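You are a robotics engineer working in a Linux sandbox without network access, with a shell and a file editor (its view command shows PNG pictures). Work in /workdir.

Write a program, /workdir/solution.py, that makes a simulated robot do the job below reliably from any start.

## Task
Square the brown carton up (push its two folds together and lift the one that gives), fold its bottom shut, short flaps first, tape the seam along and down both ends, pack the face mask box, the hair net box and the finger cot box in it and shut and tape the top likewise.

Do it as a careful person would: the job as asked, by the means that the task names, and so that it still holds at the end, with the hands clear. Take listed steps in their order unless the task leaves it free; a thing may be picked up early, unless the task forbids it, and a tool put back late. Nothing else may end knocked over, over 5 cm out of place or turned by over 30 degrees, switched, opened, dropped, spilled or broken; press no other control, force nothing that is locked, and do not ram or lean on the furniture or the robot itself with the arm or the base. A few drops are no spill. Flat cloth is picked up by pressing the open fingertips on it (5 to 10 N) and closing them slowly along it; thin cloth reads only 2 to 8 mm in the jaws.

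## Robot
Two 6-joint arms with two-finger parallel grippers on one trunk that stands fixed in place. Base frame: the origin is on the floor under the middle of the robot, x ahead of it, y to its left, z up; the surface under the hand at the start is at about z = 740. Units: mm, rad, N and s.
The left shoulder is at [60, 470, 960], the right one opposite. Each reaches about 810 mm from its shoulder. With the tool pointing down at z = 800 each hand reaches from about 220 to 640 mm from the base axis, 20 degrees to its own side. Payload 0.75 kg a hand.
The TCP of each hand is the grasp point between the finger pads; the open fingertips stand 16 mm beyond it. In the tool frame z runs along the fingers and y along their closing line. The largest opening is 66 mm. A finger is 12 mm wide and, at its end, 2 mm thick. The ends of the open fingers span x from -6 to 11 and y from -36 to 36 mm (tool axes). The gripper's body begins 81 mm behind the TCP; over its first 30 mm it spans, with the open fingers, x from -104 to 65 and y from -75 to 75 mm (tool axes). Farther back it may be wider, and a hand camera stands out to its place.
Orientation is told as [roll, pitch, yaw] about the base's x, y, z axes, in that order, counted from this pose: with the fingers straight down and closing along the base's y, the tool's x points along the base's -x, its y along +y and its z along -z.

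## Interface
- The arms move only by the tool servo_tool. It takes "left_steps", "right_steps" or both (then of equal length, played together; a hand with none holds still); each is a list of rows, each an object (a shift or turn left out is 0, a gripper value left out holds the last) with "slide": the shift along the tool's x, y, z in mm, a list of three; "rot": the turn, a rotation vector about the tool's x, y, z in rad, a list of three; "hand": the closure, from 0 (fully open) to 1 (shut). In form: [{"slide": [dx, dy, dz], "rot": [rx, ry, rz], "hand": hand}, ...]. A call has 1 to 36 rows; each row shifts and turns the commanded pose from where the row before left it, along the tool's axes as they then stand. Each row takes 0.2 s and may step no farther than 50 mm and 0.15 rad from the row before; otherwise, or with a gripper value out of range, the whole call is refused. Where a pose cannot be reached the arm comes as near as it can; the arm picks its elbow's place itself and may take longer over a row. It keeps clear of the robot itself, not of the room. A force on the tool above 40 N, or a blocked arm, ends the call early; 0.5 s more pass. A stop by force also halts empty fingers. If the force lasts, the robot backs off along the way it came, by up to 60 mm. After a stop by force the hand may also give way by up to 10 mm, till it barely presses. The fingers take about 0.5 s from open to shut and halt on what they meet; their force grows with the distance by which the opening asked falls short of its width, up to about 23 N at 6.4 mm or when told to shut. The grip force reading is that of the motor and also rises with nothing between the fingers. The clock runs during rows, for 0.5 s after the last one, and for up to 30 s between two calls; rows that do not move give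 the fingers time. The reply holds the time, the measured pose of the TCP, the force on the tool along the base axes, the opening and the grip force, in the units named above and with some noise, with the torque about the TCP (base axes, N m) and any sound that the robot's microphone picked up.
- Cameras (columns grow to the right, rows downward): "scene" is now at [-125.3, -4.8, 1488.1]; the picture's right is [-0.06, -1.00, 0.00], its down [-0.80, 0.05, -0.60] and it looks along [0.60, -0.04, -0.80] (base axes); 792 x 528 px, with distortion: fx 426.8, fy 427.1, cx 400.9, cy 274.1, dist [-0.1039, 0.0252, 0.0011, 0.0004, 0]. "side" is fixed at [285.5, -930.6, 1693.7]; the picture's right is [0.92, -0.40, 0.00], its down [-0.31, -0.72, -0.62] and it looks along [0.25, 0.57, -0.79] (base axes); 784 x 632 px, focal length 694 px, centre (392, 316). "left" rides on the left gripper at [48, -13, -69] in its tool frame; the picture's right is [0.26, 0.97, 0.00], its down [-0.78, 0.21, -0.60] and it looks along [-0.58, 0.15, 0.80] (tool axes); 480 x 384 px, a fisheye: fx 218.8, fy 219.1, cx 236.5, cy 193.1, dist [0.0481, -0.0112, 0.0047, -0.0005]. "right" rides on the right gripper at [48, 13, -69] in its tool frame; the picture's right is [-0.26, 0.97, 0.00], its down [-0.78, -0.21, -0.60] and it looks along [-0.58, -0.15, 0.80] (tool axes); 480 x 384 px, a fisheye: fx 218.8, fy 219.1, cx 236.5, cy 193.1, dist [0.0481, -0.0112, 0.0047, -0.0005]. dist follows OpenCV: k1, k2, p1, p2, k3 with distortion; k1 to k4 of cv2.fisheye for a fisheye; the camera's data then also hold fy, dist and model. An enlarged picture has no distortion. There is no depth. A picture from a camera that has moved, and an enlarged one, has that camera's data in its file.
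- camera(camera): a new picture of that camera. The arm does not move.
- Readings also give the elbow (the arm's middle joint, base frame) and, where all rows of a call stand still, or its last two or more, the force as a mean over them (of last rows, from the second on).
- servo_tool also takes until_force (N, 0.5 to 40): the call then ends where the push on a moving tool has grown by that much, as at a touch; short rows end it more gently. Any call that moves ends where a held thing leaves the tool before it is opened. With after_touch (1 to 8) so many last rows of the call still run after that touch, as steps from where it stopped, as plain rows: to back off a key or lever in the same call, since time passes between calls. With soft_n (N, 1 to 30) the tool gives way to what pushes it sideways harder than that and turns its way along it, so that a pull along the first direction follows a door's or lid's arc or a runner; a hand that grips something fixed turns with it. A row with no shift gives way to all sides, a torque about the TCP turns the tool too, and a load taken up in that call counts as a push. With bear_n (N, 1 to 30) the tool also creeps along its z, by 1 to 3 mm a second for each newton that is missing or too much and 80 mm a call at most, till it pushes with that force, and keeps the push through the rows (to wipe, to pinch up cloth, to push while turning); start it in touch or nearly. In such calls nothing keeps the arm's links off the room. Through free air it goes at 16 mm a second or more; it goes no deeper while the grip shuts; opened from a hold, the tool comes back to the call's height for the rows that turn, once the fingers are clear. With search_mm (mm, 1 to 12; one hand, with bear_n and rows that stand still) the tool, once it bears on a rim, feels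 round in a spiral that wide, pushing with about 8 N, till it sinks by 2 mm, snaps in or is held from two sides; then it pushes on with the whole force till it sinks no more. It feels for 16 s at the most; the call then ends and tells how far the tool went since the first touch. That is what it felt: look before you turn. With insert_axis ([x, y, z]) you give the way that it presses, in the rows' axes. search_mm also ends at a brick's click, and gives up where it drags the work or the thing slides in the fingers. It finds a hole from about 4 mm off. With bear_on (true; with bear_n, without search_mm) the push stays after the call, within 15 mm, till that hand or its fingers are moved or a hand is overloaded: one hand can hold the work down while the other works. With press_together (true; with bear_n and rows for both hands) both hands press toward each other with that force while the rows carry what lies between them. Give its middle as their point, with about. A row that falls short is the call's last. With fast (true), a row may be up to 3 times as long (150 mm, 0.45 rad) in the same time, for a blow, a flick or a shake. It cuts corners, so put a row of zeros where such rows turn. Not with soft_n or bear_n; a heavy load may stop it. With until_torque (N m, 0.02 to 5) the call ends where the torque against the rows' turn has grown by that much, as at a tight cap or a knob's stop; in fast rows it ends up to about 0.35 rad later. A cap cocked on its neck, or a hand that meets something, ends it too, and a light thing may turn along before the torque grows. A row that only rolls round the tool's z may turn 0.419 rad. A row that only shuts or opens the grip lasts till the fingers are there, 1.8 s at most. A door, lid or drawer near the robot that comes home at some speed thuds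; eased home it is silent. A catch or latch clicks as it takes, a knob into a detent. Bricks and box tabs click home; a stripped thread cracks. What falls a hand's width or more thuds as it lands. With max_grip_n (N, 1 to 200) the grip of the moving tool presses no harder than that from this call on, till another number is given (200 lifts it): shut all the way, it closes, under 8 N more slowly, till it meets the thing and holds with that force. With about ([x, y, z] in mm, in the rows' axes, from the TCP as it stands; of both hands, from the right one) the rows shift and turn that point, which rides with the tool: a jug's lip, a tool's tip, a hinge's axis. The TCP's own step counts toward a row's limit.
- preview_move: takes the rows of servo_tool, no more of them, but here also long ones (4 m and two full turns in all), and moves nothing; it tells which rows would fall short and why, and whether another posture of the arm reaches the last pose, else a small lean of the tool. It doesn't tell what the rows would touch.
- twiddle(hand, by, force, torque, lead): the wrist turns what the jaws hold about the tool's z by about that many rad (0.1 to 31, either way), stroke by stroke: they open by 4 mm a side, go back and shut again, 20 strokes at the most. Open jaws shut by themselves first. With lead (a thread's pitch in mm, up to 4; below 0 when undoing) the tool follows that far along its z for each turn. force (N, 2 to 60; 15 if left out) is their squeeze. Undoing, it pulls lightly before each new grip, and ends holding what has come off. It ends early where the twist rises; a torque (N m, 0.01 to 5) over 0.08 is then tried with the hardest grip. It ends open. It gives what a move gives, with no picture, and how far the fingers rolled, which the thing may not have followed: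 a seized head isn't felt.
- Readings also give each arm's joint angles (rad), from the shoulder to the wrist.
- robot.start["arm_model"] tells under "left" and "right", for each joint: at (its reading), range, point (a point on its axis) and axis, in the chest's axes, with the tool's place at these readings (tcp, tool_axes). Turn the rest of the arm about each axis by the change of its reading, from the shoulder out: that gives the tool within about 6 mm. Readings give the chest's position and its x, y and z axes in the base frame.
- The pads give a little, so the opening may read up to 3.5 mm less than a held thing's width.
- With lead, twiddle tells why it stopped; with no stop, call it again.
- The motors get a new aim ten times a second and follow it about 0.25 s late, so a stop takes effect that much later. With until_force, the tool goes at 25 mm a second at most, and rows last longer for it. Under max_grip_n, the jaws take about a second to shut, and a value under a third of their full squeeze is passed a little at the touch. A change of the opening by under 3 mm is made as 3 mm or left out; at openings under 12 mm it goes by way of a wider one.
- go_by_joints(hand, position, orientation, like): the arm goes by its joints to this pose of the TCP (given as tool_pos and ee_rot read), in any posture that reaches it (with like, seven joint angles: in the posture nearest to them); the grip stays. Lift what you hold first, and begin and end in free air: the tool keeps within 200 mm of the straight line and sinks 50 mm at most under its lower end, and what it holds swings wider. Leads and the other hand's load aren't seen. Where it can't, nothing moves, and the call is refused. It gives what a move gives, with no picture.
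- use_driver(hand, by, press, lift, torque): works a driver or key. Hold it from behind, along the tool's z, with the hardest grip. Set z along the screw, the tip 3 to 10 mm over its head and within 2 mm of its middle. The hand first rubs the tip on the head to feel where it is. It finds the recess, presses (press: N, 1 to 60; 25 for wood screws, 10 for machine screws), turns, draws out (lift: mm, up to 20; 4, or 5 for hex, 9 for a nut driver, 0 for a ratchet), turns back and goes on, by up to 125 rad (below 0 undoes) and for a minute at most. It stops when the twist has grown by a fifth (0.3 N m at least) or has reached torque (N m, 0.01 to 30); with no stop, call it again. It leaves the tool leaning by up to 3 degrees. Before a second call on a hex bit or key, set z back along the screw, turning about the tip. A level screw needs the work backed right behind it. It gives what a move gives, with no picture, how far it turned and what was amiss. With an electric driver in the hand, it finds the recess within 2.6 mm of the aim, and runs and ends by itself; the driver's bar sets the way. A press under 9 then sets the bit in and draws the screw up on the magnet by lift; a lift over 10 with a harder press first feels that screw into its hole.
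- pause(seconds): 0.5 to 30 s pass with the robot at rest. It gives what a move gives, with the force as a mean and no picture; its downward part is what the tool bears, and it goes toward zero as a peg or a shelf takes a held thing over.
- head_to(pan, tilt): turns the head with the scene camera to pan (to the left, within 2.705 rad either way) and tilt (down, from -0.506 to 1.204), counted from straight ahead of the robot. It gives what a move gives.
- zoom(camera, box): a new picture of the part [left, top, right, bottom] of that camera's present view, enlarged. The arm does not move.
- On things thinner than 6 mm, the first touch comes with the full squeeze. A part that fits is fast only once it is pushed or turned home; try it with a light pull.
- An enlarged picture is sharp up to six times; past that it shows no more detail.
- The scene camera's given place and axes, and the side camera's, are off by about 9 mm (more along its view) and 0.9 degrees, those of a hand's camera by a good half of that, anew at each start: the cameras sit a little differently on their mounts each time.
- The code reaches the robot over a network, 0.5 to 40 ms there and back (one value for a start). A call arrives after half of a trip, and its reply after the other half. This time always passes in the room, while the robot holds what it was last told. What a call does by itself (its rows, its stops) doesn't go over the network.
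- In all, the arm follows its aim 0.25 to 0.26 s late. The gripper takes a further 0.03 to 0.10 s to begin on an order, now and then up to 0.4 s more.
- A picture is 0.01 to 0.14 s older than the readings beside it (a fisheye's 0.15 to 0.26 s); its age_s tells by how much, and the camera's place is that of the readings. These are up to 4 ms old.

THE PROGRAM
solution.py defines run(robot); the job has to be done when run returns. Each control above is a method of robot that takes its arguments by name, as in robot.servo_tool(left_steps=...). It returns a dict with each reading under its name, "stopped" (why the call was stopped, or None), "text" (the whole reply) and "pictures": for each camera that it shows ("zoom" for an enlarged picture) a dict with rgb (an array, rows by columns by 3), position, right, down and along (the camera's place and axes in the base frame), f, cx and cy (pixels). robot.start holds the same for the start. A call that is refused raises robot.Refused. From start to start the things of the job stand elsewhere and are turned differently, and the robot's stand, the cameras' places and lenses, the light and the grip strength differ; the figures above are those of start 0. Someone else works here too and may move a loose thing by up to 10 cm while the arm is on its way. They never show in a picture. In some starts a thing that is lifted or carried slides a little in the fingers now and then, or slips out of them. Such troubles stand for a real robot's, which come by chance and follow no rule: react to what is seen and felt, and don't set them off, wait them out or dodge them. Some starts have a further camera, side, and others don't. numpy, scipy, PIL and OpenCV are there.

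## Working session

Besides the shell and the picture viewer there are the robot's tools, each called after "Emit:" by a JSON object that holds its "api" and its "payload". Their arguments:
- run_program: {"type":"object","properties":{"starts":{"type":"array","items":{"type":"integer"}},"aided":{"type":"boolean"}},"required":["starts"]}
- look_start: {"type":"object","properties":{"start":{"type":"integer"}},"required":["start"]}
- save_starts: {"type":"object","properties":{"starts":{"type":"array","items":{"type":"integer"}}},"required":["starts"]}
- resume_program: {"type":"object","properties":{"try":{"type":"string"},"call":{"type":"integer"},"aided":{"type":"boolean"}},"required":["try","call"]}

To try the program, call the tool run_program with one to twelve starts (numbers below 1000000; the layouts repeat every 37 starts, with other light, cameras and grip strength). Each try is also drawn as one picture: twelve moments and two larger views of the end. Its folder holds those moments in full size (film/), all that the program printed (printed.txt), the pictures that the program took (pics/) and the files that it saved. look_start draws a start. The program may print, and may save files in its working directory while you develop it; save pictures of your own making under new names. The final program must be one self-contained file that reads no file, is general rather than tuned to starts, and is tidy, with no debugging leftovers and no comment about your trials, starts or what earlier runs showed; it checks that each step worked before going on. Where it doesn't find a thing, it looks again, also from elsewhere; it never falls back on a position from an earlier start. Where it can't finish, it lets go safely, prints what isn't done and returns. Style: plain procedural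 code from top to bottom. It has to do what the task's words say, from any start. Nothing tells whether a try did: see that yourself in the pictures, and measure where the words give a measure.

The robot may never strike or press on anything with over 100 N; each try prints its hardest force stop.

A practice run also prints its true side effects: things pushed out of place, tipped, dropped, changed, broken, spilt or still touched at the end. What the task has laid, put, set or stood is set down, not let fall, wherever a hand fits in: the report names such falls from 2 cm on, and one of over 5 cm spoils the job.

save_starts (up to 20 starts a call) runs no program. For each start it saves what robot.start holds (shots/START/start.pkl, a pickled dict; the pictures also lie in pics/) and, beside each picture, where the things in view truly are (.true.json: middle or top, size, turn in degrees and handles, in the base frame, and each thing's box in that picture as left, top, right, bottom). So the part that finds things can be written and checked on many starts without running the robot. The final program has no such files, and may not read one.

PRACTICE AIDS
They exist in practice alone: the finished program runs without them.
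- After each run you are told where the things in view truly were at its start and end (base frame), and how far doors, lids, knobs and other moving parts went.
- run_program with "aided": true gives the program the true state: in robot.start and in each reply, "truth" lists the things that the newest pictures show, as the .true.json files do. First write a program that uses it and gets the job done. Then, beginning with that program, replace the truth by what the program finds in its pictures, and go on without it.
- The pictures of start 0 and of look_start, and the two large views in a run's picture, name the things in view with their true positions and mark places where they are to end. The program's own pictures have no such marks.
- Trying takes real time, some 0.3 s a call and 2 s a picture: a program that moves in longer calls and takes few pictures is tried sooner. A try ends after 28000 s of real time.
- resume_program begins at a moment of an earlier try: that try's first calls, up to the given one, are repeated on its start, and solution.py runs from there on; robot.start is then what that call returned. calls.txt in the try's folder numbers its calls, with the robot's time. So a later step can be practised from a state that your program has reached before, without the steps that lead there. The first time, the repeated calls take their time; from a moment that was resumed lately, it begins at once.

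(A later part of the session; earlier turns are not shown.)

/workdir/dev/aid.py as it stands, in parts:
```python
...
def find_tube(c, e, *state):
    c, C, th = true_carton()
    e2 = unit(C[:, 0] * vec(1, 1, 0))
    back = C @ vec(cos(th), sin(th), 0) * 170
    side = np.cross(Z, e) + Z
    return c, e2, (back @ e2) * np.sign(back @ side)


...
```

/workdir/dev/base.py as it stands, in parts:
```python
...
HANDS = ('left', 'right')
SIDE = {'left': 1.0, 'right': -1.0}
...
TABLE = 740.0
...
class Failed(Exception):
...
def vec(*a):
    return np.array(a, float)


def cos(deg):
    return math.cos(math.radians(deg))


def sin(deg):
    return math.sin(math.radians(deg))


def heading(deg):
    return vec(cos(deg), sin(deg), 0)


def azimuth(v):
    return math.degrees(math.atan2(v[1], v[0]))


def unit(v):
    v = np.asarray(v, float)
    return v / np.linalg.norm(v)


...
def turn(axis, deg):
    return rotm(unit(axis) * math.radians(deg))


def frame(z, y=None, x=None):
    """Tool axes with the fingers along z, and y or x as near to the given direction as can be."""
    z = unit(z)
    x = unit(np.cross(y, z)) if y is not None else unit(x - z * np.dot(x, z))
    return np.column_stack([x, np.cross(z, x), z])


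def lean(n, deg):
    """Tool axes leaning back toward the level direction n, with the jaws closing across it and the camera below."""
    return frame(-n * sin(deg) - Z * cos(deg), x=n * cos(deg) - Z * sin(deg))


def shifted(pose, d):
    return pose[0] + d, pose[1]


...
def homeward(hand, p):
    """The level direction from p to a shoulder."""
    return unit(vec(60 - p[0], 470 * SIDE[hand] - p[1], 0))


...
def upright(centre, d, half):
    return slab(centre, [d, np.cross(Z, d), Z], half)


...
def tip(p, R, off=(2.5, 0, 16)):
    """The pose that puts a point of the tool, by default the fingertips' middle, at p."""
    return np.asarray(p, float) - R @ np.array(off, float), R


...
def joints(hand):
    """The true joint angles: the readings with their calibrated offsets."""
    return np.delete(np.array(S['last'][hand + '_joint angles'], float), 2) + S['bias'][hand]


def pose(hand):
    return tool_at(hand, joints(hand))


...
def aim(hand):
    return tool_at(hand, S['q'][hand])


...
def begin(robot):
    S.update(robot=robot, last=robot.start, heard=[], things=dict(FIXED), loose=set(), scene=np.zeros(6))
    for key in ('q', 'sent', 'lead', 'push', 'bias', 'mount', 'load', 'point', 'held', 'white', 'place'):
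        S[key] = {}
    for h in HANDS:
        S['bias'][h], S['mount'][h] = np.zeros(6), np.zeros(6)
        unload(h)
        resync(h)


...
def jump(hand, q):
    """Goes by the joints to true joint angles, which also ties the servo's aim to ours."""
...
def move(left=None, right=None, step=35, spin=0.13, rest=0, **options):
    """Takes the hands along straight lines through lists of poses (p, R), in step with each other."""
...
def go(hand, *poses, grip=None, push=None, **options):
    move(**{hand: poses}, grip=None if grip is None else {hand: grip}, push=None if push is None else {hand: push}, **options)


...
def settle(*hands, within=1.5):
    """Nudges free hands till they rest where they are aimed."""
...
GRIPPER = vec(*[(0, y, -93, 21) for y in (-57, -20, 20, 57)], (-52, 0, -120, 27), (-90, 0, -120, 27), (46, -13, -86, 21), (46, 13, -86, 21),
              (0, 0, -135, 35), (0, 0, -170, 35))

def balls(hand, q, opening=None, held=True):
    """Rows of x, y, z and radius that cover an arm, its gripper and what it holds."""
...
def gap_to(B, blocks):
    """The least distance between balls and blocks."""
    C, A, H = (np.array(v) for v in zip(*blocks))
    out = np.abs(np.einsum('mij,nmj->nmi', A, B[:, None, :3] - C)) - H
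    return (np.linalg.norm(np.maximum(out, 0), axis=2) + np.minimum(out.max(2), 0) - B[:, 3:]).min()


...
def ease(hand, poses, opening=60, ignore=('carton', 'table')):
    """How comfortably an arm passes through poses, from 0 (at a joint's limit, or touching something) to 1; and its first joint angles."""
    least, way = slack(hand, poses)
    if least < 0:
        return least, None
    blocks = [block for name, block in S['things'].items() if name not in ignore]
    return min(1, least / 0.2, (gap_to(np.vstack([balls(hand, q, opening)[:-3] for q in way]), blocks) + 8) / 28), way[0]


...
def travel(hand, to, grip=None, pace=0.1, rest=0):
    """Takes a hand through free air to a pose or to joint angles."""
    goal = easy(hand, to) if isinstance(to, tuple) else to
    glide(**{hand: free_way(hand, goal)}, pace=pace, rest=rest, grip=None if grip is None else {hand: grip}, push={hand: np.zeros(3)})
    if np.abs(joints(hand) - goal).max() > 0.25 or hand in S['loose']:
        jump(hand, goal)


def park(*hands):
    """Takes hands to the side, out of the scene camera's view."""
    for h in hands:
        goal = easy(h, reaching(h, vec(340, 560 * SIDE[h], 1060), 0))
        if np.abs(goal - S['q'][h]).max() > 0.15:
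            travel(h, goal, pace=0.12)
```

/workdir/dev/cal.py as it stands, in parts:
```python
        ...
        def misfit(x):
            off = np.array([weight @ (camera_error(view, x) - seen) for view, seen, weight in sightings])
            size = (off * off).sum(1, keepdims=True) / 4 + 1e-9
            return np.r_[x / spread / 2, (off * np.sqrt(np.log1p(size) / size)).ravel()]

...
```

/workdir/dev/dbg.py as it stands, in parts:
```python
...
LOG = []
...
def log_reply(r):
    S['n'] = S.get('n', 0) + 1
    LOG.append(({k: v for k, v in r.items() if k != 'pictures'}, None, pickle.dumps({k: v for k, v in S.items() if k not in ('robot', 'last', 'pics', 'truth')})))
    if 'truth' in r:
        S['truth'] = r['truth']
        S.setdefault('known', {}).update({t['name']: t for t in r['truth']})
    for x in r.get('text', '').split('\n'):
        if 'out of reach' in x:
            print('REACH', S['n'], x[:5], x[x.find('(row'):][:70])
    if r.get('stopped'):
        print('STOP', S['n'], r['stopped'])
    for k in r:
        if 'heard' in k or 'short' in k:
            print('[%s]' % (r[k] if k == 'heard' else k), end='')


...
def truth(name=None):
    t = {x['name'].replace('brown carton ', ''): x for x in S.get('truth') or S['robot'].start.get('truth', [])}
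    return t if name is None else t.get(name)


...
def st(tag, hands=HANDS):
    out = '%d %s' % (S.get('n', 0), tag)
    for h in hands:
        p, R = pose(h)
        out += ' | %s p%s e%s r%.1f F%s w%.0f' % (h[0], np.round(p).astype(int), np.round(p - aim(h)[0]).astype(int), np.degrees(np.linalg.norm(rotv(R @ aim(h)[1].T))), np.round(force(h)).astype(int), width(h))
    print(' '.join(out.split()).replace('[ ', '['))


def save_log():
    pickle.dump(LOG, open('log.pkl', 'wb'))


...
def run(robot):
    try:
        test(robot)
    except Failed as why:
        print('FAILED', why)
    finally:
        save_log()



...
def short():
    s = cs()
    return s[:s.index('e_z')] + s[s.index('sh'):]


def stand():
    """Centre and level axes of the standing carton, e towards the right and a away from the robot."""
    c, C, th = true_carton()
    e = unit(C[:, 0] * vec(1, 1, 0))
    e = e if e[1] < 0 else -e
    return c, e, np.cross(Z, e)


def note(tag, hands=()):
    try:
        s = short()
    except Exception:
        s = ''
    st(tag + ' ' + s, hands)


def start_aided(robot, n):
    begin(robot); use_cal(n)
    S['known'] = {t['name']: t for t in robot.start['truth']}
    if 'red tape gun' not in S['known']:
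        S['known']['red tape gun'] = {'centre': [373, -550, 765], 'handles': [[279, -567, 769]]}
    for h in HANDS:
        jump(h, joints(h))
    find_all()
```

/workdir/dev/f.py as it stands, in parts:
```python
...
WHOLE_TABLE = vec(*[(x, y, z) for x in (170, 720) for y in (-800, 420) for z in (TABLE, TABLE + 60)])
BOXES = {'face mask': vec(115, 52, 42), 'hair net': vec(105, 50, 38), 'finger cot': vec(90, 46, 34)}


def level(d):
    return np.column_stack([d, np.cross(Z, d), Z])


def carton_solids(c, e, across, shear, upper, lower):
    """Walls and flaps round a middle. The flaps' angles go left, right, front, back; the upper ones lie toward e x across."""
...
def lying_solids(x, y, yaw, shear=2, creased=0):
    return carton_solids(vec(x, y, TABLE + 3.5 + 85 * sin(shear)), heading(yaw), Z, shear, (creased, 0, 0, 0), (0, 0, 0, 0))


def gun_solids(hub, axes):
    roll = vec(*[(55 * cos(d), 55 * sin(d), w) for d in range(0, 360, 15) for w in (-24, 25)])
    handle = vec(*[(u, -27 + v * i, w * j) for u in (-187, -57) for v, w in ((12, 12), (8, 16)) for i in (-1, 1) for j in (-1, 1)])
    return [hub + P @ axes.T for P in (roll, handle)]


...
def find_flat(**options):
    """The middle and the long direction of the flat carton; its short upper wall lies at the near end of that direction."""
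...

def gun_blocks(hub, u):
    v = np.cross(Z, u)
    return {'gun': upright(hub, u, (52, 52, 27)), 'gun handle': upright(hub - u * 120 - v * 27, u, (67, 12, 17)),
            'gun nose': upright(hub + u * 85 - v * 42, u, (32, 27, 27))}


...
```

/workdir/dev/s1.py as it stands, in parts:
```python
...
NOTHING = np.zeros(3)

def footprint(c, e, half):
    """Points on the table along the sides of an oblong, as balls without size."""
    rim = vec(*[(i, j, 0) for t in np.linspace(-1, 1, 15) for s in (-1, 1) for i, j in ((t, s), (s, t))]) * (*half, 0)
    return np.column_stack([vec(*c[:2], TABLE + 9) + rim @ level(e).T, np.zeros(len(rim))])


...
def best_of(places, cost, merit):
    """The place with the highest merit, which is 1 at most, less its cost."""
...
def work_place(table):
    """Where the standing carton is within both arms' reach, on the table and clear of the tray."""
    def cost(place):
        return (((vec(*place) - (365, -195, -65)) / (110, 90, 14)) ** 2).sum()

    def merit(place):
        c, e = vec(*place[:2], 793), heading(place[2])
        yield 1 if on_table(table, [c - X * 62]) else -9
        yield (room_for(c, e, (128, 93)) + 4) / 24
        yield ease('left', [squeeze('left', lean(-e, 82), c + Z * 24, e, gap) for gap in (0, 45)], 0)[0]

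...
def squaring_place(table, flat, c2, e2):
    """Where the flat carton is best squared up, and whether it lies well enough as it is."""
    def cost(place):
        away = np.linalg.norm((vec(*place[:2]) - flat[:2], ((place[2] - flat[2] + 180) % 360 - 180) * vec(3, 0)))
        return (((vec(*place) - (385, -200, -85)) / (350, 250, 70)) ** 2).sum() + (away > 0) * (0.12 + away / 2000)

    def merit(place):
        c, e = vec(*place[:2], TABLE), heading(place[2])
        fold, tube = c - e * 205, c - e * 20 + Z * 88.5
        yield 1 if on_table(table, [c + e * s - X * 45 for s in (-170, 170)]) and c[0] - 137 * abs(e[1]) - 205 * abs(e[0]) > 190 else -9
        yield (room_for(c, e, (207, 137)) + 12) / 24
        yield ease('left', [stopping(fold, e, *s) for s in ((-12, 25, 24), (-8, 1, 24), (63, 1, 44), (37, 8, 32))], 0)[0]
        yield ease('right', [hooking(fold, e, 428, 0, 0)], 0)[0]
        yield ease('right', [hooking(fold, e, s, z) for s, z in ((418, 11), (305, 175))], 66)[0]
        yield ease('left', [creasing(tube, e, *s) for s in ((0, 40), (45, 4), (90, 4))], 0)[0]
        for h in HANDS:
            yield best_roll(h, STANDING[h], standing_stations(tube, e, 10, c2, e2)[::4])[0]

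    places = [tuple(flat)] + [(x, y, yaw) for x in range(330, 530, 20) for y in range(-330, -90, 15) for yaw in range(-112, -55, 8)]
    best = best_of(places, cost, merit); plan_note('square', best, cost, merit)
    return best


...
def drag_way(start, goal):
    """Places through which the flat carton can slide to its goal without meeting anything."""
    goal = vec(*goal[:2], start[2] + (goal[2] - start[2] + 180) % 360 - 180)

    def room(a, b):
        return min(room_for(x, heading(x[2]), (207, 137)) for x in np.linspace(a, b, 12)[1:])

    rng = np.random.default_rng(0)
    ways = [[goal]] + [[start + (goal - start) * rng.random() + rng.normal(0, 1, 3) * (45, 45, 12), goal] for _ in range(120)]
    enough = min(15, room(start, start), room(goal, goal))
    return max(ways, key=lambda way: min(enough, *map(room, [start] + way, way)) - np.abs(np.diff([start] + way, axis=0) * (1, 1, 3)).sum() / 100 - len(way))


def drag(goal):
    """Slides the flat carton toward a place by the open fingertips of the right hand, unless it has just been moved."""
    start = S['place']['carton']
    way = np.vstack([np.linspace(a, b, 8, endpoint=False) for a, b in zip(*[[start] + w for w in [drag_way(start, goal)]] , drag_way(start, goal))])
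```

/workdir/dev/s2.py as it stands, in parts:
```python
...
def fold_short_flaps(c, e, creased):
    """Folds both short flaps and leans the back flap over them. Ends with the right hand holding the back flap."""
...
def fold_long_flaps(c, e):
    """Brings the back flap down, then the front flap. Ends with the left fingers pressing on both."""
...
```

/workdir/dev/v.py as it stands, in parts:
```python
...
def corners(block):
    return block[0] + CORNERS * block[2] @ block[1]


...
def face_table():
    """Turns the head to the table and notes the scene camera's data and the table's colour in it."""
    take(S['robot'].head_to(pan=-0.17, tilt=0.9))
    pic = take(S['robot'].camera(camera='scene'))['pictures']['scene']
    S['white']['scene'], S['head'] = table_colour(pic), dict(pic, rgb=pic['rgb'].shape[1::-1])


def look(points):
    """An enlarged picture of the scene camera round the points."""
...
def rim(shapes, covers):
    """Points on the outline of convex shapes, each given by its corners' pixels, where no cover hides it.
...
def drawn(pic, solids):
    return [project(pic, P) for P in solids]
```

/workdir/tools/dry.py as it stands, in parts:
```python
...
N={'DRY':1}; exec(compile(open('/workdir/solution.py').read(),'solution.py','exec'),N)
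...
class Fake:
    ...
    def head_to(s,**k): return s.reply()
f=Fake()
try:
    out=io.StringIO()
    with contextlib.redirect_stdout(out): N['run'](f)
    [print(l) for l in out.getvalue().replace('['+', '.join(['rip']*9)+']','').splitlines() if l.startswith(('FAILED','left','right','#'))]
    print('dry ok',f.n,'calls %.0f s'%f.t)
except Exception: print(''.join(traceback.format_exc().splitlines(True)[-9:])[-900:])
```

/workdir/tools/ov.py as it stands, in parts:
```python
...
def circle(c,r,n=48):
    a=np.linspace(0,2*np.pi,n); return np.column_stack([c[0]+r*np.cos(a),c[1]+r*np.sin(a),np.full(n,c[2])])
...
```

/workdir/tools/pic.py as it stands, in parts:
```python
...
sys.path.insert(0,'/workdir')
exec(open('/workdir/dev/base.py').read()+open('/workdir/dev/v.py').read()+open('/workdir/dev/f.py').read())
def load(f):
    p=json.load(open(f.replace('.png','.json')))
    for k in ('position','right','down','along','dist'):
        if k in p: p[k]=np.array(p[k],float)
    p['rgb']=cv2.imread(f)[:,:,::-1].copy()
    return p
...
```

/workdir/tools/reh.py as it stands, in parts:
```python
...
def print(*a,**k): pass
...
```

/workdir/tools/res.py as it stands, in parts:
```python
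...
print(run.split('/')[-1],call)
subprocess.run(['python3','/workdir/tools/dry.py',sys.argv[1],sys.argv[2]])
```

```bash
cd /workdir; python3 - <<'E'
t=open('dev/s1.py').read()
t=t[:t.index('def drag(goal):')]
t=t.replace("""        for h in HANDS:
            yield best_roll(h, STANDING[h], standing_stations(tube, e, 10, c2, e2)[::4])[0]""","""        for h in HANDS:
            yield best_roll(h, standing_rolls(h), standing_stations(tube, e, 86, c2, e2)[::2])[0]""")
t=t.replace("""        away = np.linalg.norm((vec(*place[:2]) - flat[:2], ((place[2] - flat[2] + 180) % 360 - 180) * vec(3, 0)))
""","""        away = np.linalg.norm(place_change(flat, place) * (1, 1, 3))
""")
t=t.replace("""def footprint(""",'''def place_change(a, b):
    """The shift and the shorter turn, in degrees, from one place on the table to another."""
    return vec(b[0] - a[0], b[1] - a[1], (b[2] - a[2] + 180) % 360 - 180)


def footprint(''')
t=t.replace("goal = vec(*goal[:2], start[2] + (goal[2] - start[2] + 180) % 360 - 180)","goal = start + place_change(start, goal)")
t=t.replace('''"""Where the flat carton is best squared up, and whether it lies well enough as it is."""''','''"""Where the flat carton is best squared up; where it lies, if that is good enough."""''')
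t+='''def drag(goal):
    """Slides the flat carton toward a place by the open fingertips of the right hand."""
    def on(x, z):
        start = S['place']['carton']
        half = start + place_change(start, goal) / 2
        return tip(vec(*x[:2], TABLE + z), lean(turn(Z, place_change(half, x)[2]) @ homeward('right', half), 0))

    hovering(find_flat, lambda c, e: travel('right', on(S['place']['carton'], 60), grip=66))
    start = S['place']['carton']
    way = drag_way(start, goal)
    go('right', on(start, 22))
    go('right', on(start, 12), step=5, rest=1, push=-Z * 8)
    go('right', *[on(x, 12) for x in way], step=12, spin=0.06, rest=2)
    go('right', on(way[-1], 16), rest=1, push=NOTHING)
    go('right', on(way[-1], 70))
    S['place']['carton'], S['things']['carton'] = way[-1], upright((*goal[:2], TABLE), heading(goal[2]), (207, 137, 14))
    park('right')


def lay_out(table, c2, e2):
    """Slides the flat carton till it lies well for squaring up."""
    for _ in range(5):
        find_flat()
        goal = squaring_place(table, S['place']['carton'], c2, e2)
        if np.abs(place_change(S['place']['carton'], goal)).max() < 4:
            return
        drag(goal)


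def slant(e, deg):
    """Tool axes with the fingers pointing down and, by deg, toward e; the jaws close along e."""
    return frame(e * sin(deg) - Z * cos(deg), x=np.cross(e, Z))


def stopping(fold, e, s, z, deg):
    """The left hand's pose with its shut fingertips s beyond the left fold and z above the table."""
    return tip(fold + e * (s - 2) + Z * z, slant(e, deg))


def hooking(fold, e, s, z, half=33):
    """The right hand's pose with its outer fingertip, half from the TCP, s beyond the left fold and z above the table."""
    R = slant(e, -10)
    return tip(fold + e * s + Z * z, R, (2.5, half * np.sign(R[:, 1] @ e), 16))


def touch_table(hand, at):
    """Lowers shut fingertips on the table; returns how much higher than reckoned they stand."""
    go(hand, shifted(at, Z * 8))
    go(hand, shifted(at, -Z * 2), step=4, rest=2, push=-Z * 4)
    p, R = pose(hand)
    go(hand, shifted(at, Z * 35), push=NOTHING)
    return min((p + R @ vec(x, y, 16))[2] for x in (-3.5, 8.5) for y in (-2, 2)) - TABLE


def square_up():
    """Pushes the folds together, lifts the right one till the tube stands square, and keeps hold of it there."""
    def hover(c, e):
        travel('right', hooking(c - e * 205, e, 428, 45, 0), grip=0)
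        travel('left', stopping(c - e * 205, e, -12, 45, 24), grip=0)

    def stop(s, z, deg=24):
        return stopping(fold, e, s, z, deg)

    def hook(s, z):
        return hooking(fold, e, s, z + lift)

    def strut(deg, newtons):
        return {'left': e * (newtons * cos(deg) + 1) - Z * 2, 'right': -newtons * (e * cos(deg) + Z * sin(deg))}

    c, e = hovering(find_flat, hover)
    fold = c - e * 205
    lift = touch_table('right', hooking(fold, e, 428, 0, 0)); note('touch %.1f' % lift)
    move([stop(-12, 25)], [hook(420, 35)], grip={'right': 66})
    move([stop(-10, 5)], [hook(418, 15)], step=8)
    move([stop(-8, 1)], [hook(416, 11)], step=3, rest=1, push={'left': -Z * 2})
    settle('right', within=1.0)
    move([stop(0, 1)], [hook(410, 11)], step=3, rest=1)
    move([stop(0, 1)], [hook(410, 11)], rest=2, push=strut(0, 15)); note('pressed', HANDS)
    move([stop(0, 1)], [hook(410, 26)], step=4, rest=2); note('lifted', HANDS)
    last = vec(7, 0, 24)
    for deg, shift, tilt, newtons in ((20, 0, 24, 10), (35, 0, 24, 6), (60, 30, 30, 2), (75, 65, 40, 2), (93, 65, 44, 2)):
        way = np.linspace(last, (deg, shift, tilt), 4)[1:]
        move([stop(s - 2 * (d > 35), 1.5, t) for d, s, t in way], [hook(s + 240 + 170 * cos(d), 4.5 + 170 * sin(d)) for d, s, t in way],
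             step=10, push=strut(deg, newtons))
        last = way[-1]; note('arc %d' % deg, HANDS)
    go('right', aim('right'), rest=1, push=strut(93, 13)['right'])
    go('left', stop(49, 3, 38), stop(37, 8, 32), stop(37, 50, 40), stop(-40, 110, 55), step=20, push=NOTHING)
    for angles, newtons in (((105,), 6), ((112, 118), 3), ((105, 94), 4)):
        go('right', *[hook(305 + 170 * cos(d), 4.5 + 170 * sin(d)) for d in angles], step=10, push=-Z * newtons - e); note('over')
    go('right', aim('right'), rest=1, push=-Z * 14)
    return fold + e * 185 + Z * 88.5, e


def creasing(c, e, deg, off):
    """The left hand's pose with its fingertips off the lying tube's left bottom flap, when that is folded in by deg."""
    a = np.cross(Z, e)
    out, swing = -e * cos(deg) - a * sin(deg), np.interp(deg, (0, 45, 90), (0, 10, 35))
    return tip(c - e * 121.75 - a * 47 + (e * sin(deg) - a * cos(deg)) * 68 + out * off + Z * 15, lean(-e * cos(swing) - a * sin(swing), 75))


def lock_square(c, e):
    """Creases the left bottom flap of the lying tube inward, which keeps the tube from falling flat again."""
    a = np.cross(Z, e)
    S['things']['carton'], S['place']['carton'] = upright(c, e, (128, 137, 90)), vec(*c[:2], azimuth(e))
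    travel('left', creasing(c, e, 0, 40))
    go('left', creasing(c, e, 0, 15))
    go('left', *[creasing(c, e, d, 4) for d in (0, 15, 30, 45)], step=15, push=(e + a) * 2.5)
    go('left', *[creasing(c, e, d, 4) for d in (60, 75, 90)], step=12, rest=2, push=a * 4.5); note('locked', HANDS)
    go('left', *[creasing(c, e, d, 10) for d in (70, 50, 25, 0)], creasing(c, e, 0, 40), step=25, push=NOTHING)
    go('right', shifted(aim('right'), Z * 30), step=8, push=NOTHING)
    go('right', shifted(aim('right'), Z * 40 + e * 60)); note('free')


def squeeze(hand, R, p, e, gap):
    """The pose with a hand's fingertips gap away from its end wall, on the line through p along e."""
    d = e * SIDE[hand]
    return tip(p - d * (123.5 + gap), R, (2.5 + np.clip(R[:, 0] @ d * 30, -6, 6), 0, 16))


def turning_stations(p, e, p2, e2, height):
    """The squeezed line's point and direction, the share of the turn done and the fingers' gap, from before lifting to after setting down."""
    up, up2 = vec(*p[:2], height), vec(*p2[:2], height)
    return [(p, e, 0, 35)] + [(up + (up2 - up) * t, unit(e + (e2 - e) * t), t, 0) for t in np.linspace(0, 1, 13)] + [(p2, e2, 1, 45)]


def best_roll(hand, rolls, stations):
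    """The ease and the first joint angles of the best of a hand's rolls, and that roll; a roll gives the tool's axes along the turn."""
    best = (-99,)
    for roll in rolls:
        if best[0] < 1:
            tried = ease(hand, [squeeze(hand, roll(e, t), p, e, gap) for p, e, t, gap in stations])
            best = best if tried[0] <= best[0] else (*tried, roll)
    return best


def turn_over(rolls, stations):
    """Squeezes the end walls, turns the carton in the air and sets it down."""
    def play(stations, newtons=None, **options):
        way = {h: [squeeze(h, chosen[h](e, t), p, e, gap) for p, e, t, gap in stations] for h in HANDS}
        move(**way, push=None if newtons is None else {h: stations[-1][1] * SIDE[h] * newtons for h in HANDS}, **options)

    (p, e, *_), *air, (p2, e2, *_) = stations
    chosen = {}
    for h in HANDS:
        value, q, chosen[h] = best_roll(h, rolls[h], stations); say('roll %s %d %.2f' % (h, rolls[h].index(chosen[h]), value))
        if q is None:
            raise Failed('the %s arm cannot turn the carton here' % h)
        travel(h, q)
    play([(p, e, 0, 12)])
    settle(*HANDS)
    play([(p, e, 0, 0)], step=5, rest=1); note('near', HANDS)
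    play([(p, e, 0, 0)], 9, rest=2); note('pinch', HANDS)
    play(air[:1], step=15); note('up')
    for k in (1, 5, 9):
        play(air[k:k + 4], 9, step=15, spin=0.1)
    note('rolled', HANDS)
    play([(p2 + Z * 25, e2, 1, 0)], step=15)
    play([(p2 - Z * 2, e2, 1, 0)], step=6, rest=1); note('low', HANDS)
    play([(p2 - Z * 2, e2, 1, 3)], 0, rest=2)
    play([(p2 + Z * 10, e2, 1, 45)], step=10); note('free')


def standing_rolls(hand):
    firsts = (90, 60) if hand == 'left' else (90, 60, 30, 0, -20)
    return [lambda e, t, first=first: turn(e, first - 90 * t) @ lean(-e * SIDE[hand], 90) for first in firsts]


def standing_stations(c, e, shear, c2, e2):
    return turning_stations(c + Z * 40 + e * 40 * cos(shear), e, vec(*c2[:2], TABLE + 136) + np.cross(Z, e2) * 40, e2, 955)


def stand_up(c2, e2):
    """Stands the lying tube on its top flaps at the work place."""
    park(*HANDS)
    c, e, shear = find_tube()
    if shear < 70:
        raise Failed('the carton does not stay square')
    move([aim('left')], [aim('right')], grip={'left': 60, 'right': 60})
    turn_over({h: standing_rolls(h) for h in HANDS}, standing_stations(c, e, shear, c2, e2))
    S['things']['carton'], S['place']['carton'] = upright(vec(*c2[:2], TABLE + 136), e2, (126, 90, 137)), vec(*c2[:2], azimuth(e2))
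'''
open('dev/s1.py','w').write(t)

t=open('dev/f.py').read()
t=t.replace('''def gun_solids(''','''def standing_solids(z, x, y, yaw, shear, *upper):
    """The carton with its middle at the height z, standing on its flaps or, if lower, on its shut bottom."""
    return carton_solids(vec(x, y, z), heading(yaw), heading(yaw + 90), shear, upper, [0 if z > TABLE + 99 else 90] * 4)


def gun_solids(''')
t=t.replace('''def gun_blocks(''','''def find_tube():
    """The middle and the long direction of the lying tube, and the angle of its short walls to the table."""
    x = locate('carton', lambda x: lying_solids(*x), card_in, (8, 12), (85, 42))
    c, e = vec(*x[:2], TABLE + 3.5 + 85 * sin(x[3])), heading(x[2])
    S['things']['carton'] = upright(c, e, (125 + 85 * abs(cos(x[3])), 137, 90))
    return c, e, x[3]


def find_standing(z, flaps, **options):
    """The middle and the long direction of the standing carton, the angle between its walls, and how far its flaps are folded."""
    x = locate('carton', lambda x: standing_solids(z, *x), card_in, (5, 8, 8, 4, 4), (88, *flaps), **options)
    return vec(*x[:2], z), heading(x[2]), x[3], x[4:]


def gun_blocks(''')
t+='''

def hovering(find, hover):
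    """Finds a thing and brings the hands over it, again if it has been moved meanwhile."""
    at = find()
    for _ in range(5):
        hover(*at)
        before, stood, at = at, np.hstack(list(S['q'].values())), find()
        if np.linalg.norm(at[0] - before[0]) + 100 * np.linalg.norm(at[1] - before[1]) < 7:
            if np.any(stood != np.hstack(list(S['q'].values()))):
                hover(*before)
            return before
    raise Failed('a thing does not stay where it is')
'''
open('dev/f.py','w').write(t)

t=open('dev/dbg.py').read()
t=t.replace("if k not in ('robot', 'last', 'pics', 'truth')}","if k not in ('robot', 'last', 'pics', 'truth', 'picture', 'known')}")
t=t.replace("print('REACH'","say('REACH'").replace("print('STOP'","say('STOP'").replace("print('[%s]' % (r[k] if k == 'heard' else k), end='')","say('[%s]' % (r[k] if k == 'heard' else k))")
t=t.replace("    print(' '.join(out.split()).replace('[ ', '['))","    say(' '.join(out.split()).replace('[ ', '['))")
t=t.replace("        print('FAILED', why)","        print('FAILED', S.get('n'), why); say('FAILED', why)")
t=t.replace("    pickle.dump(LOG, open('log.pkl', 'wb'))","    pickle.dump(LOG, open('log.pkl', 'wb')); open('notes.txt', 'w').write('\\n'.join(SAID) + '\\n')")
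t=t[:t.index('def start_aided')]
t+='''
SAID = []


def say(*a):
    SAID.append(' '.join(' '.join(str(x) for x in a).split()).replace('[ ', '['))


def overlay(pic, shapes, seen=None, covers=[]):
    im = pic['rgb'][:, :, ::-1].copy(); m = pic['clear'] < .5; im[m] = im[m] // 4 * 3; im[m, 0] += 40
    if seen is not None:
        im[cv2.Canny(np.uint8(seen > .5) * 255, 50, 150) > 0] = (0, 0, 255)
    i, j, t, n = rim(shapes, covers); U = np.vstack(shapes)
    for u in U[i] + (U[j] - U[i]) * t:
        cv2.circle(im, np.int32(u * 8), 9, (0, 255, 0), -1, cv2.LINE_AA, 3)
    return im


def seen_note(name, eye, pic, solids, seen_in, x, bad, doubt):
    out = ''
    try:
        if name == 'carton':
            out = short()
        elif name.endswith('box'):
            out = 'err%s' % (x[:2] - truth(name)['centre'][:2]).round()
        elif name == 'tape gun':
            out = 'err%s' % (x[:2] + (level(heading(x[2])) @ vec(-33.5, -10, 0))[:2] - truth('red tape gun')['centre'][:2]).round()
    except Exception:
        pass
    say(S['n'], 'SEEN', name, eye or '', np.round(x).astype(int), 'bad%.2f' % bad, 'd%.1f' % max(doubt[:2]), out)
    cv2.imwrite('ov_%03d_%s.jpg' % (S['n'], name.split()[0]), overlay(pic, drawn(pic, solids), seen_in(pic)))


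def cal_note(x, views, sightings, misfit):
    say(S['n'], 'CAL', len(sightings), '/', len(views), 'rms%.2f' % np.sqrt(np.mean(misfit(x)[len(x):] ** 2)), 'scene', x[:6].round(1), 'L', x[12:18].round(1), 'R', x[24:30].round(1))


def plan_note(tag, place, cost, merit):
    say(S['n'], 'PLAN', tag, np.round(place).astype(int), 'cost%.2f' % cost(place), np.round([min(1, m) for m in merit(place)], 1))
'''
open('dev/dbg.py','w').write(t)
E
cat > mk.sh <<'E'
#!/bin/bash
cd /workdir; cat dev/base.py dev/v.py dev/f.py dev/cal.py dev/dbg.py dev/s1.py dev/s2.py dev/s3.py dev/s4.py "$@" > solution.py; python3 -m py_compile solution.py; python3 -m pyflakes solution.py 2>/dev/null | head
E
cat > dev/t1.py <<'E'

def prepare(robot):
    begin(robot)
    S['things']['clutter'] = upright((450, 0, TABLE), X, (300, 900, 70))
    for h in HANDS:
        jump(h, joints(h))
    park(*HANDS)
    face_table()
    views = []
    survey(views)
    find_things()
    table = look(WHOLE_TABLE)
    S['work'] = work_place(table)
    lay_out(table, *S['work'])
    survey(views)
    find_things()
    lay_out(table, *S['work'])


def test(robot):
    prepare(robot)
    say(S['n'], 'MARK prepared')
    lock_square(*square_up())
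    stand_up(*S['work'])
    park(*HANDS)
    say(S['n'], 'MARK standing')
    c, e, shear, flaps = find_standing(TABLE + 136, (42, 0, 0, 0))
    fold_short_flaps(c, e, True)
    fold_long_flaps(c, e)
    park('right')
    look(corners(S['things']['carton']))
    note('MARK shut')
E
python3 - <<'E'
t=open('/workdir/tools/dry.py').read()
t=t.replace("f=Fake()\n",'''f=Fake()
import json
lay=int(sys.argv[1])%37 if len(sys.argv)==2 else int(glob.glob('/workdir/runs/'+sys.argv[1]+'*')[0].split('start')[-1])%37
T={}
for g in glob.glob(f'/workdir/shots/{lay}/pics/*.true.json'):
    for t in json.load(open(g))['things']: T[t['name']]=t
S=N['S']; vec,unit,azimuth,heading=N['vec'],N['unit'],N['azimuth'],N['heading']
def locate(name,solids,seen_in,spread,rest=(),**k):
    if name not in S['place']:
        if name=='carton':
            lw,bw=vec(*T['brown carton left wall']['centre']),vec(*T['brown carton back wall']['centre']); x=(*(lw+unit(bw-lw)*120)[:2],azimuth(bw-lw))
        elif name=='tape gun':
            t=T.get('red tape gun') or {'centre':[373,-550,765],'handles':[[279,-567,769]]}; u=heading(azimuth(vec(*t['centre'])-t['handles'][0])-10.3)
            x=(*(vec(*t['handles'][0])+u*127.5+np.cross([0,0,1],u)*27)[:2],azimuth(u))
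        else: x=(*T[name]['centre'][:2],T[name]['yaw'])
        S['place'][name]=vec(*x)
    x=np.r_[S['place'][name],rest]; solids(x); return x
def find_things():
    N['find_gun'](); [N['find_box'](n) for n in N['BOXES']]; t=T['order tray']
    S['things']['tray']=N['upright'](t['centre'],heading(t['yaw']),vec(*t['size'])/2); S['things'].pop('clutter',None)
def survey(views): locate('carton',lambda x:0,0,0); N['find_flat']()
edge={12:330,19:300,33:295,4:280}.get(lay,200)
N.update(locate=locate,find_things=find_things,survey=survey,look=lambda p:None,face_table=lambda:0,on_table=lambda pic,P:all(p[0]-8>edge for p in P),log_reply=lambda r:S.update(n=S.get('n',0)+1))
if os.path.exists('/workdir/tools/dry_more.py'): exec(open('/workdir/tools/dry_more.py').read())
''')
t=t.replace("    [print(l) for l in out.getvalue().replace('['+', '.join(['rip']*9)+']','').splitlines() if l.startswith(('FAILED','left','right','#'))]","    [print(l) for l in N['SAID'] if any(k in l for k in os.environ.get('SHOW','FAILED').split(','))]")
open('/workdir/tools/dry.py','w').write(t)
t=open('/workdir/dev/s4.py').read()
t=t.replace("BOXES = {'face mask': vec(115, 52, 42), 'hair net': vec(105, 50, 38), 'finger cot': vec(90, 46, 34)}\n\n\n","").replace("def level(d):\n    return np.column_stack([d, np.cross(Z, d), Z])\n\n\n","")
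open('/workdir/dev/s4.py','w').write(t)
E
./mk.sh dev/t1.py; nproc; time SHOW=FAILED,PLAN,roll\  python3 tools/dry.py 11
```

```text
2
4 PLAN work [365 -195 -65] cost0.00 [1 1 1]
4 PLAN square [450 -225 -80] cost0.22 [1 1 1 1 1 1 1 1]
11 PLAN square [450 -225 -80] cost0.05 [1 1 1 1 1 1 1 1]
11 PLAN square [450 -225 -80] cost0.05 [1 1 1 1 1 1 1 1]
roll left 0 1.00
roll right 3 1.00
dry ok 118 calls 215 s
real	0m3.024s
user	0m2.869s
sys	0m0.113s
```

```bash
cd /workdir; cat > tools/all.sh <<'E'
#!/bin/bash
# all.sh SHOW [layouts]: dry run on layouts
export SHOW=$1; shift
L=${@:-$(seq 0 36)}
printf '%s\n' $L | OMP_NUM_THREADS=1 xargs -P2 -I{} sh -c 'python3 /workdir/tools/dry.py {} > /tmp/dry_{}.txt 2>&1'
for n in $L; do echo "#$n $(awk '!s[substr($0,index($0," "))]++' /tmp/dry_$n.txt | cut -c1-${W:-110} | head -${H:-8} | tr '\n' '|')"; done
E
chmod +x tools/all.sh; time tools/all.sh FAILED,PLAN | sed 's/PLAN//g; s/\[1 1 1 1 1 1 1 1\]//g; s/\[1 1 1\]//g; s/cost//g; s/dry ok.*//; s/1\. /1 /g'
```

```text
#0 4  work [365 -195 -65] 0.00 |4  square [403 -170 -90] 0.02 |
#1 4  work [365 -195 -65] 0.00 |4  square [350 -270 -96] 0.33 [1 1 0.7 1 1 1 1 1 ]|11  square [350 -270 -96] 0.11 [1 1 0.7 1 1 1 1 1 ]|
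#2 4  work [365 -195 -65] 0.00 |4  square [448 -132 -86] 0.11 |
#3 4  work [365 -195 -65] 0.00 |4  square [450 -150 -96] 0.32 [1 1 1 1 1 1 1 1.]|11  square [450 -150 -96] 0.10 [1 1 1 1 1 1 1 1.]|
#4     prepare(robot)|    ~~~~~~~^^^^^^^|  File "solution.py", line 1705, in prepare|    find_things()|    ~~~~~~~~~~~^^|  File "/workdir/tools/dry.py", line 80, in find_things|    N['find_gun'](); [N['find_box'](n) for n in N['BOXES']]; t=T['order tray']|                                                               ~^^^^^^^^^^^^^^|
#5 DRY call 26 l rail box|DRY call 27 l rail box|DRY call 28 l rail box|DRY call 28 l rail table 742|DRY call 30 l rail box|4  work [365 -215 -65] 0.05 |4  square [390 -255 -104] 0.30 [1 0.3 0.2 0.4 0.4 1 0.5 0.9]|11  square [390 -255 -104] 0.12 [1 0.3 0.2 0.4 0.4 1 0.5 0.9]|
#6 4  work [365 -195 -65] 0.00 |4  square [370 -225 -88] 0.16 |11  square [370 -225 -88] 0.01 |
#7 4  work [365 -205 -65] 0.01 |4  square [350 -255 -96] 0.21 [1 1 0.7 0.6 0.6 1 1 1 ]|11  square [350 -255 -96] 0.08 [1 1 0.7 0.6 0.6 1 1 1 ]|
#8 DRY call 19 l rail box|DRY call 20 l rail box|DRY call 21 l rail box|DRY call 23 l rail box|4  work [365 -195 -65] 0.00 |4  square [409 -191 -96] 0.03 [1 1 0.4 0.7 0.7 1 1 0.4]|
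#9 4  work [365 -195 -65] 0.00 |4  square [390 -195 -88] 0.14 |11  square [390 -195 -88] 0.00 |
#10     prepare(robot)|    ~~~~~~~^^^^^^^|  File "solution.py", line 1705, in prepare|    find_things()|    ~~~~~~~~~~~^^|  File "/workdir/tools/dry.py", line 80, in find_things|    N['find_gun'](); [N['find_box'](n) for n in N['BOXES']]; t=T['order tray']|                                                               ~^^^^^^^^^^^^^^|
#11 4  work [365 -195 -65] 0.00 |4  square [450 -225 -80] 0.22 |11  square [450 -225 -80] 0.05 |
#12 4  work [405 -215 -65] 0.18 |4  square [450 -240 -80] 0.24 [1 0.5 0.6 0.8 1 1 1 0.5]|11  square [450 -240 -80] 0.07 [1 0.5 0.6 0.8 1 1 1 0.5]|
#13 4  work [365 -195 -65] 0.00 |4  square [450 -225 -80] 0.20 |11  square [450 -225 -80] 0.05 |
#14 4  work [365 -195 -65] 0.00 |4  square [444 -213 -90] 0.04 [1 1 0.7 0.7 1 1 0.9 1 ]|
#15 4  work [365 -195 -65] 0.00 |4  square [473 -202 -78] 0.07 |
#16 4  work [365 -235 -65] 0.20 [1 1 0.9]|4  square [410 -270 -80] 0.24 [1 1 0.8 1 1 0.8 1 0.8]|11  square [410 -270 -80] 0.09 [1 1 0.8 1 1 0.8 1 0.8]|
#17 4  work [325 -215 -68] 0.23 [1 0.3 0.3]|4  square [350 -315 -88] 0.38 [1 0.5 0.4 1 1 0.4 1 1 ]|11  square [350 -315 -88] 0.22 [1 0.5 0.4 1 1 0.4 1 1 ]|
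#18 4  work [365 -195 -65] 0.00 |4  square [390 -195 -88] 0.15 [1 0.8 0.7 0.6 0.6 1 1 0.4]|11  square [390 -195 -88] 0.00 [1 0.8 0.7 0.6 0.6 1 1 0.4]|
#19 4  work [375 -195 -65] 0.01 |4  square [490 -255 -80] 0.30 [1 0.3 0.3 1 1 0.6 1 1 ]|11  square [490 -255 -80] 0.14 [1 0.3 0.3 1 1 0.6 1 1 ]|
#20 4  work [365 -195 -65] 0.00 |4  square [450 -225 -72] 0.25 |11  square [450 -225 -72] 0.08 |
#21 4  work [365 -195 -65] 0.00 |4  square [410 -195 -88] 0.16 |11  square [410 -195 -88] 0.01 |
#22 4  work [365 -195 -65] 0.00 |4  square [410 -195 -80] 0.17 |11  square [410 -195 -80] 0.01 |
#23 4  work [365 -195 -65] 0.00 |4  square [370 -270 -88] 0.26 [1 0.7 0.7 1 1 1 1 1 ]|11  square [370 -270 -88] 0.08 [1 0.7 0.7 1 1 1 1 1 ]|
#24 4  work [365 -195 -65] 0.00 |4  square [350 -195 -96] 0.21 |11  square [350 -195 -96] 0.04 |
#25 4  work [365 -195 -65] 0.00 |4  square [410 -195 -80] 0.28 |11  square [410 -195 -80] 0.01 |
#26 4  work [365 -195 -65] 0.00 |4  square [350 -195 -88] 0.18 [1 0.5 1 0.6 0.7 0.4 1 0.7]|11  square [350 -195 -88] 0.01 [1 0.5 1 0.6 0.7 0.4 1 0.7]|
#27 4  work [365 -195 -65] 0.00 |4  square [370 -210 -88] 0.19 [1 1 0.8 0.8 1 1 1 1 ]|11  square [370 -210 -88] 0.01 [1 1 0.8 0.8 1 1 1 1 ]|
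#28     prepare(robot)|    ~~~~~~~^^^^^^^|  File "solution.py", line 1705, in prepare|    find_things()|    ~~~~~~~~~~~^^|  File "/workdir/tools/dry.py", line 80, in find_things|    N['find_gun'](); [N['find_box'](n) for n in N['BOXES']]; t=T['order tray']|                                                               ~^^^^^^^^^^^^^^|
#29 4  work [365 -195 -65] 0.00 |4  square [370 -195 -88] 0.16 |11  square [370 -195 -88] 0.00 |
#30     prepare(robot)|    ~~~~~~~^^^^^^^|  File "solution.py", line 1705, in prepare|    find_things()|    ~~~~~~~~~~~^^|  File "/workdir/tools/dry.py", line 80, in find_things|    N['find_gun'](); [N['find_box'](n) for n in N['BOXES']]; t=T['order tray']|                                                               ~^^^^^^^^^^^^^^|
#31 DRY call 27 l rail box|DRY call 28 l rail box|DRY call 30 l rail box|DRY call 48 l rail box|DRY call 49 l rail box|4  work [365 -205 -65] 0.01 |4  square [450 -255 -80] 0.28 [1 0.8 0.6 0.8 0.8 0.9 1 0.8]|11  square [450 -255 -80] 0.09 [1 0.8 0.6 0.8 0.8 0.9 1 0.8]|
#32 4  work [365 -205 -65] 0.01 |4  square [430 -255 -80] 0.25 [1 0.9 0.7 0.7 0.8 1 1 0.8]|11  square [430 -255 -80] 0.07 [1 0.9 0.7 0.7 0.8 1 1 0.8]|
#33 4  work [375 -195 -65] 0.01 |4  square [370 -285 -88] 0.31 [1 1 0.7 1 1 1 1 1 ]|11  square [370 -285 -88] 0.12 [1 1 0.7 1 1 1 1 1 ]|
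#34     prepare(robot)|    ~~~~~~~^^^^^^^|  File "solution.py", line 1705, in prepare|    find_things()|    ~~~~~~~~~~~^^|  File "/workdir/tools/dry.py", line 80, in find_things|    N['find_gun'](); [N['find_box'](n) for n in N['BOXES']]; t=T['order tray']|                                                               ~^^^^^^^^^^^^^^|
#35 4  work [365 -195 -65] 0.00 |4  square [370 -195 -88] 0.16 |11  square [370 -195 -88] 0.00 |
#36 4  work [365 -195 -65] 0.00 |4  square [370 -240 -88] 0.17 |11  square [370 -240 -88] 0.03 |
real	0m54.225s
user	1m43.107s
sys	0m1.867s
```

```bash
cd /workdir; python3 - <<'E'
t=open('dev/base.py').read()
t=t.replace("""              (0, 0, -135, 35), (0, 0, -170, 35))""","""              (0, 0, -135, 35), (0, 0, -170, 35), *[(x, y, -88, 11) for x in (-12, 12) for y in (-67, 67)])""")
t=t.replace("""    blocks = [block for name, block in S['things'].items() if name not in ignore]
    return min(1, least / 0.2, (gap_to(np.vstack([balls(hand, q, opening)[:-3] for q in way]), blocks) + 8) / 28), way[0]""","""    B = np.array([balls(hand, q, opening)[:-3] for q in way])
    gap = gap_to(np.vstack(B), [block for name, block in S['things'].items() if name not in ignore])
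    return min(1, least / 0.2, (gap + 4) / 24, (B[:, 8:, 2] - B[:, 8:, 3] - TABLE).min() / 15), way[0]""")
open('dev/base.py','w').write(t)
t=open('dev/s1.py').read()
t=t.replace('''"""Where the flat carton is best squared up; where it lies, if that is good enough."""''','''"""Where the flat carton is best squared up, which may be where it lies, and how far it is to slide along as it opens."""''')
t=t.replace("return (((vec(*place) - (385, -200, -85)) / (350, 250, 70)) ** 2).sum() + (away > 0)","return (((vec(*place) - (385, -200, -85, 65)) / (350, 250, 70, 120)) ** 2).sum() + (away > 0)")
t=t.replace("fold, tube = c - e * 205, c - e * 20 + Z * 88.5","fold, shift, tube = c - e * 205, place[3], c + e * (place[3] - 85) + Z * 88.5")
t=t.replace("((-12, 25, 24), (-8, 1, 24), (63, 1, 44), (37, 8, 32))","((-12, 25, 24), (-8, 1, 24), (shift - 2, 1, 44), (shift - 28, 8, 32))")
t=t.replace("((418, 11), (305, 175))","((418, 11), (shift + 240, 175))")
t=t.replace("""    best = best_of(places, cost, merit); plan_note('square', best, cost, merit)
    return best""","""    best = best_of([(*place, shift) for place in places for shift in (65, 85, 105)], cost, merit); plan_note('square', best, cost, merit)
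    return best[:3], best[3]""")
t=t.replace('''    """Slides the flat carton till it lies well for squaring up."""''','''    """Slides the flat carton till it lies well for squaring up; returns how far it is to slide along as it opens."""''')
t=t.replace("""        goal = squaring_place(table, S['place']['carton'], c2, e2)
        if np.abs(place_change(S['place']['carton'], goal)).max() < 4:
            return
        drag(goal)
""","""        goal, shift = squaring_place(table, S['place']['carton'], c2, e2)
        if np.abs(place_change(S['place']['carton'], goal)).max() < 4:
            break
        drag(goal)
    return shift
""")
t=t.replace("def square_up():","def square_up(shift):")
t=t.replace("for deg, shift, tilt, newtons in ((20, 0, 24, 10), (35, 0, 24, 6), (60, 30, 30, 2), (75, 65, 40, 2), (93, 65, 44, 2)):\n        way = np.linspace(last, (deg, shift, tilt), 4)[1:]",
 "for *now, newtons in ((20, 0, 24, 10), (35, 0, 24, 6), (60, shift - 35, 30, 2), (75, shift, 40, 2), (93, shift, 44, 2)):\n        way = np.linspace(last, now, 4)[1:]")
t=t.replace("step=10, push=strut(deg, newtons))\n        last = way[-1]; note('arc %d' % deg, HANDS)","step=10, push=strut(now[0], newtons))\n        last = now; note('arc %d' % now[0], HANDS)")
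t=t.replace("go('left', stop(49, 3, 38), stop(37, 8, 32), stop(37, 50, 40), stop(-40, 110, 55), step=20, push=NOTHING)","go('left', *[stop(shift - s, z, deg) for s, z, deg in ((16, 3, 38), (28, 8, 32), (28, 50, 40), (105, 110, 55))], step=20, push=NOTHING)")
t=t.replace("hook(305 + 170 * cos(d)","hook(shift + 240 + 170 * cos(d)").replace("return fold + e * 185 + Z * 88.5, e","return fold + e * (shift + 120) + Z * 88.5, e")
open('dev/s1.py','w').write(t)
t=open('dev/t1.py').read()
t=t.replace("""    find_things()
    lay_out(table, *S['work'])


""","""    find_things()
    S['shift'] = lay_out(table, *S['work'])


""").replace("square_up()","square_up(S['shift'])")
open('dev/t1.py','w').write(t)
t=open('tools/dry.py').read()
t=t.replace("t=T['order tray']","t=T.get('order tray') or dict(centre=[*T['hair net box']['centre'][:2],745],yaw=T['hair net box']['yaw'],size=[170,290,11])")
open('tools/dry.py','w').write(t)
E
./mk.sh dev/t1.py; tools/all.sh FAILED,PLAN 4 5 7 8 10 12 14 17 18 19 26 28 30 31 32 34| sed 's/PLAN//g; s/\[1 1 1 1 1 1 1 1\]//g; s/\[1 1 1\]//g; s/cost//g; s/dry ok.*//; s/1\. /1 /g; s/|11 .*//'
```

```text
#4 4  work [365 -195 -65] 0.00 |4  square [410 -240 -80 65] 0.22 
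#5 DRY call 26 l rail box|4  work [365 -215 -65] 0.05 |4  square [350 -270 -96 85] 0.34 [1 0.5 0.3 0.5 0.6 1 0.8 1 ]
#7 4  work [365 -205 -65] 0.01 |4  square [350 -240 -96 85] 0.23 [1 1 0.8 0.6 0.8 1 1 1 ]
#8 DRY call 19 l rail box|DRY call 20 l rail box|DRY call 21 l rail box|DRY call 23 l rail box|4  work [365 -195 -65] 0.00 |4  square [409 -191 -96 65] 0.03 [1 1 0.3 0.6 0.7 1 0.9 0.3]|
#10 DRY call 18 l finger box|DRY call 19 l finger box|DRY call 21 l finger box|DRY call 26 l rail box|DRY call 27 l rail box|DRY call 28 l rail box|DRY call 30 l rail box|4  work [375 -245 -65] 0.32 |
#12 4  work [405 -215 -65] 0.18 |4  square [450 -240 -80 65] 0.24 [1 0.5 0.5 0.8 1 1 1 0.5]
#14 4  work [365 -195 -65] 0.00 |4  square [444 -213 -90 65] 0.04 [1 1 0.6 0.7 1 1 0.8 1 ]|
#17 4  work [375 -275 -68] 0.84 [1 0.9 1 ]|4  square [370 -315 -88 65] 0.37 [1 0.6 0.3 1 1 0.5 1 0.6]
#18 4  work [365 -195 -65] 0.00 |4  square [490 -165 -72 65] 0.30 [1 0.8 0.5 0.9 1 1 1 0.5]
#19 4  work [375 -195 -65] 0.01 |4  square [450 -270 -80 65] 0.27 [1 0.2 0.4 0.6 0.7 0.6 1 0.8]
#26 DRY call 23 left jump [0.95 0.89 1.38 1.13 0.23 0.22] [0.96 0.86 1.36 0.67 0.3  0.68]|4  work [365 -195 -65] 0.00 |4  square [435 -217 -72 65] 0.06 [1 0.3 0.5 0.2 0.3 1 1 0.6]|
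#28 4  work [365 -195 -65] 0.00 |4  square [448 -206 -78 65] 0.04 |
#30 4  work [365 -195 -65] 0.00 |4  square [370 -180 -88 65] 0.15 
#31 DRY call 27 l rail box|DRY call 28 l rail box|DRY call 49 l rail box|DRY call 50 l rail box|4  work [365 -205 -65] 0.01 |4  square [350 -270 -96 65] 0.27 [1 0.5 0.5 0.5 0.6 1 0.9 1 ]
#32 4  work [365 -205 -65] 0.01 |4  square [430 -240 -80 85] 0.26 [1 0.9 0.7 0.9 1 0.9 1 0.8]
#34 DRY call 27 l rail box|DRY call 28 l rail box|DRY call 30 l rail box|4  work [365 -215 -65] 0.05 |4  square [350 -270 -96 65] 0.25 [1 0.5 0.2 0.5 0.6 1 1 1 ]
```

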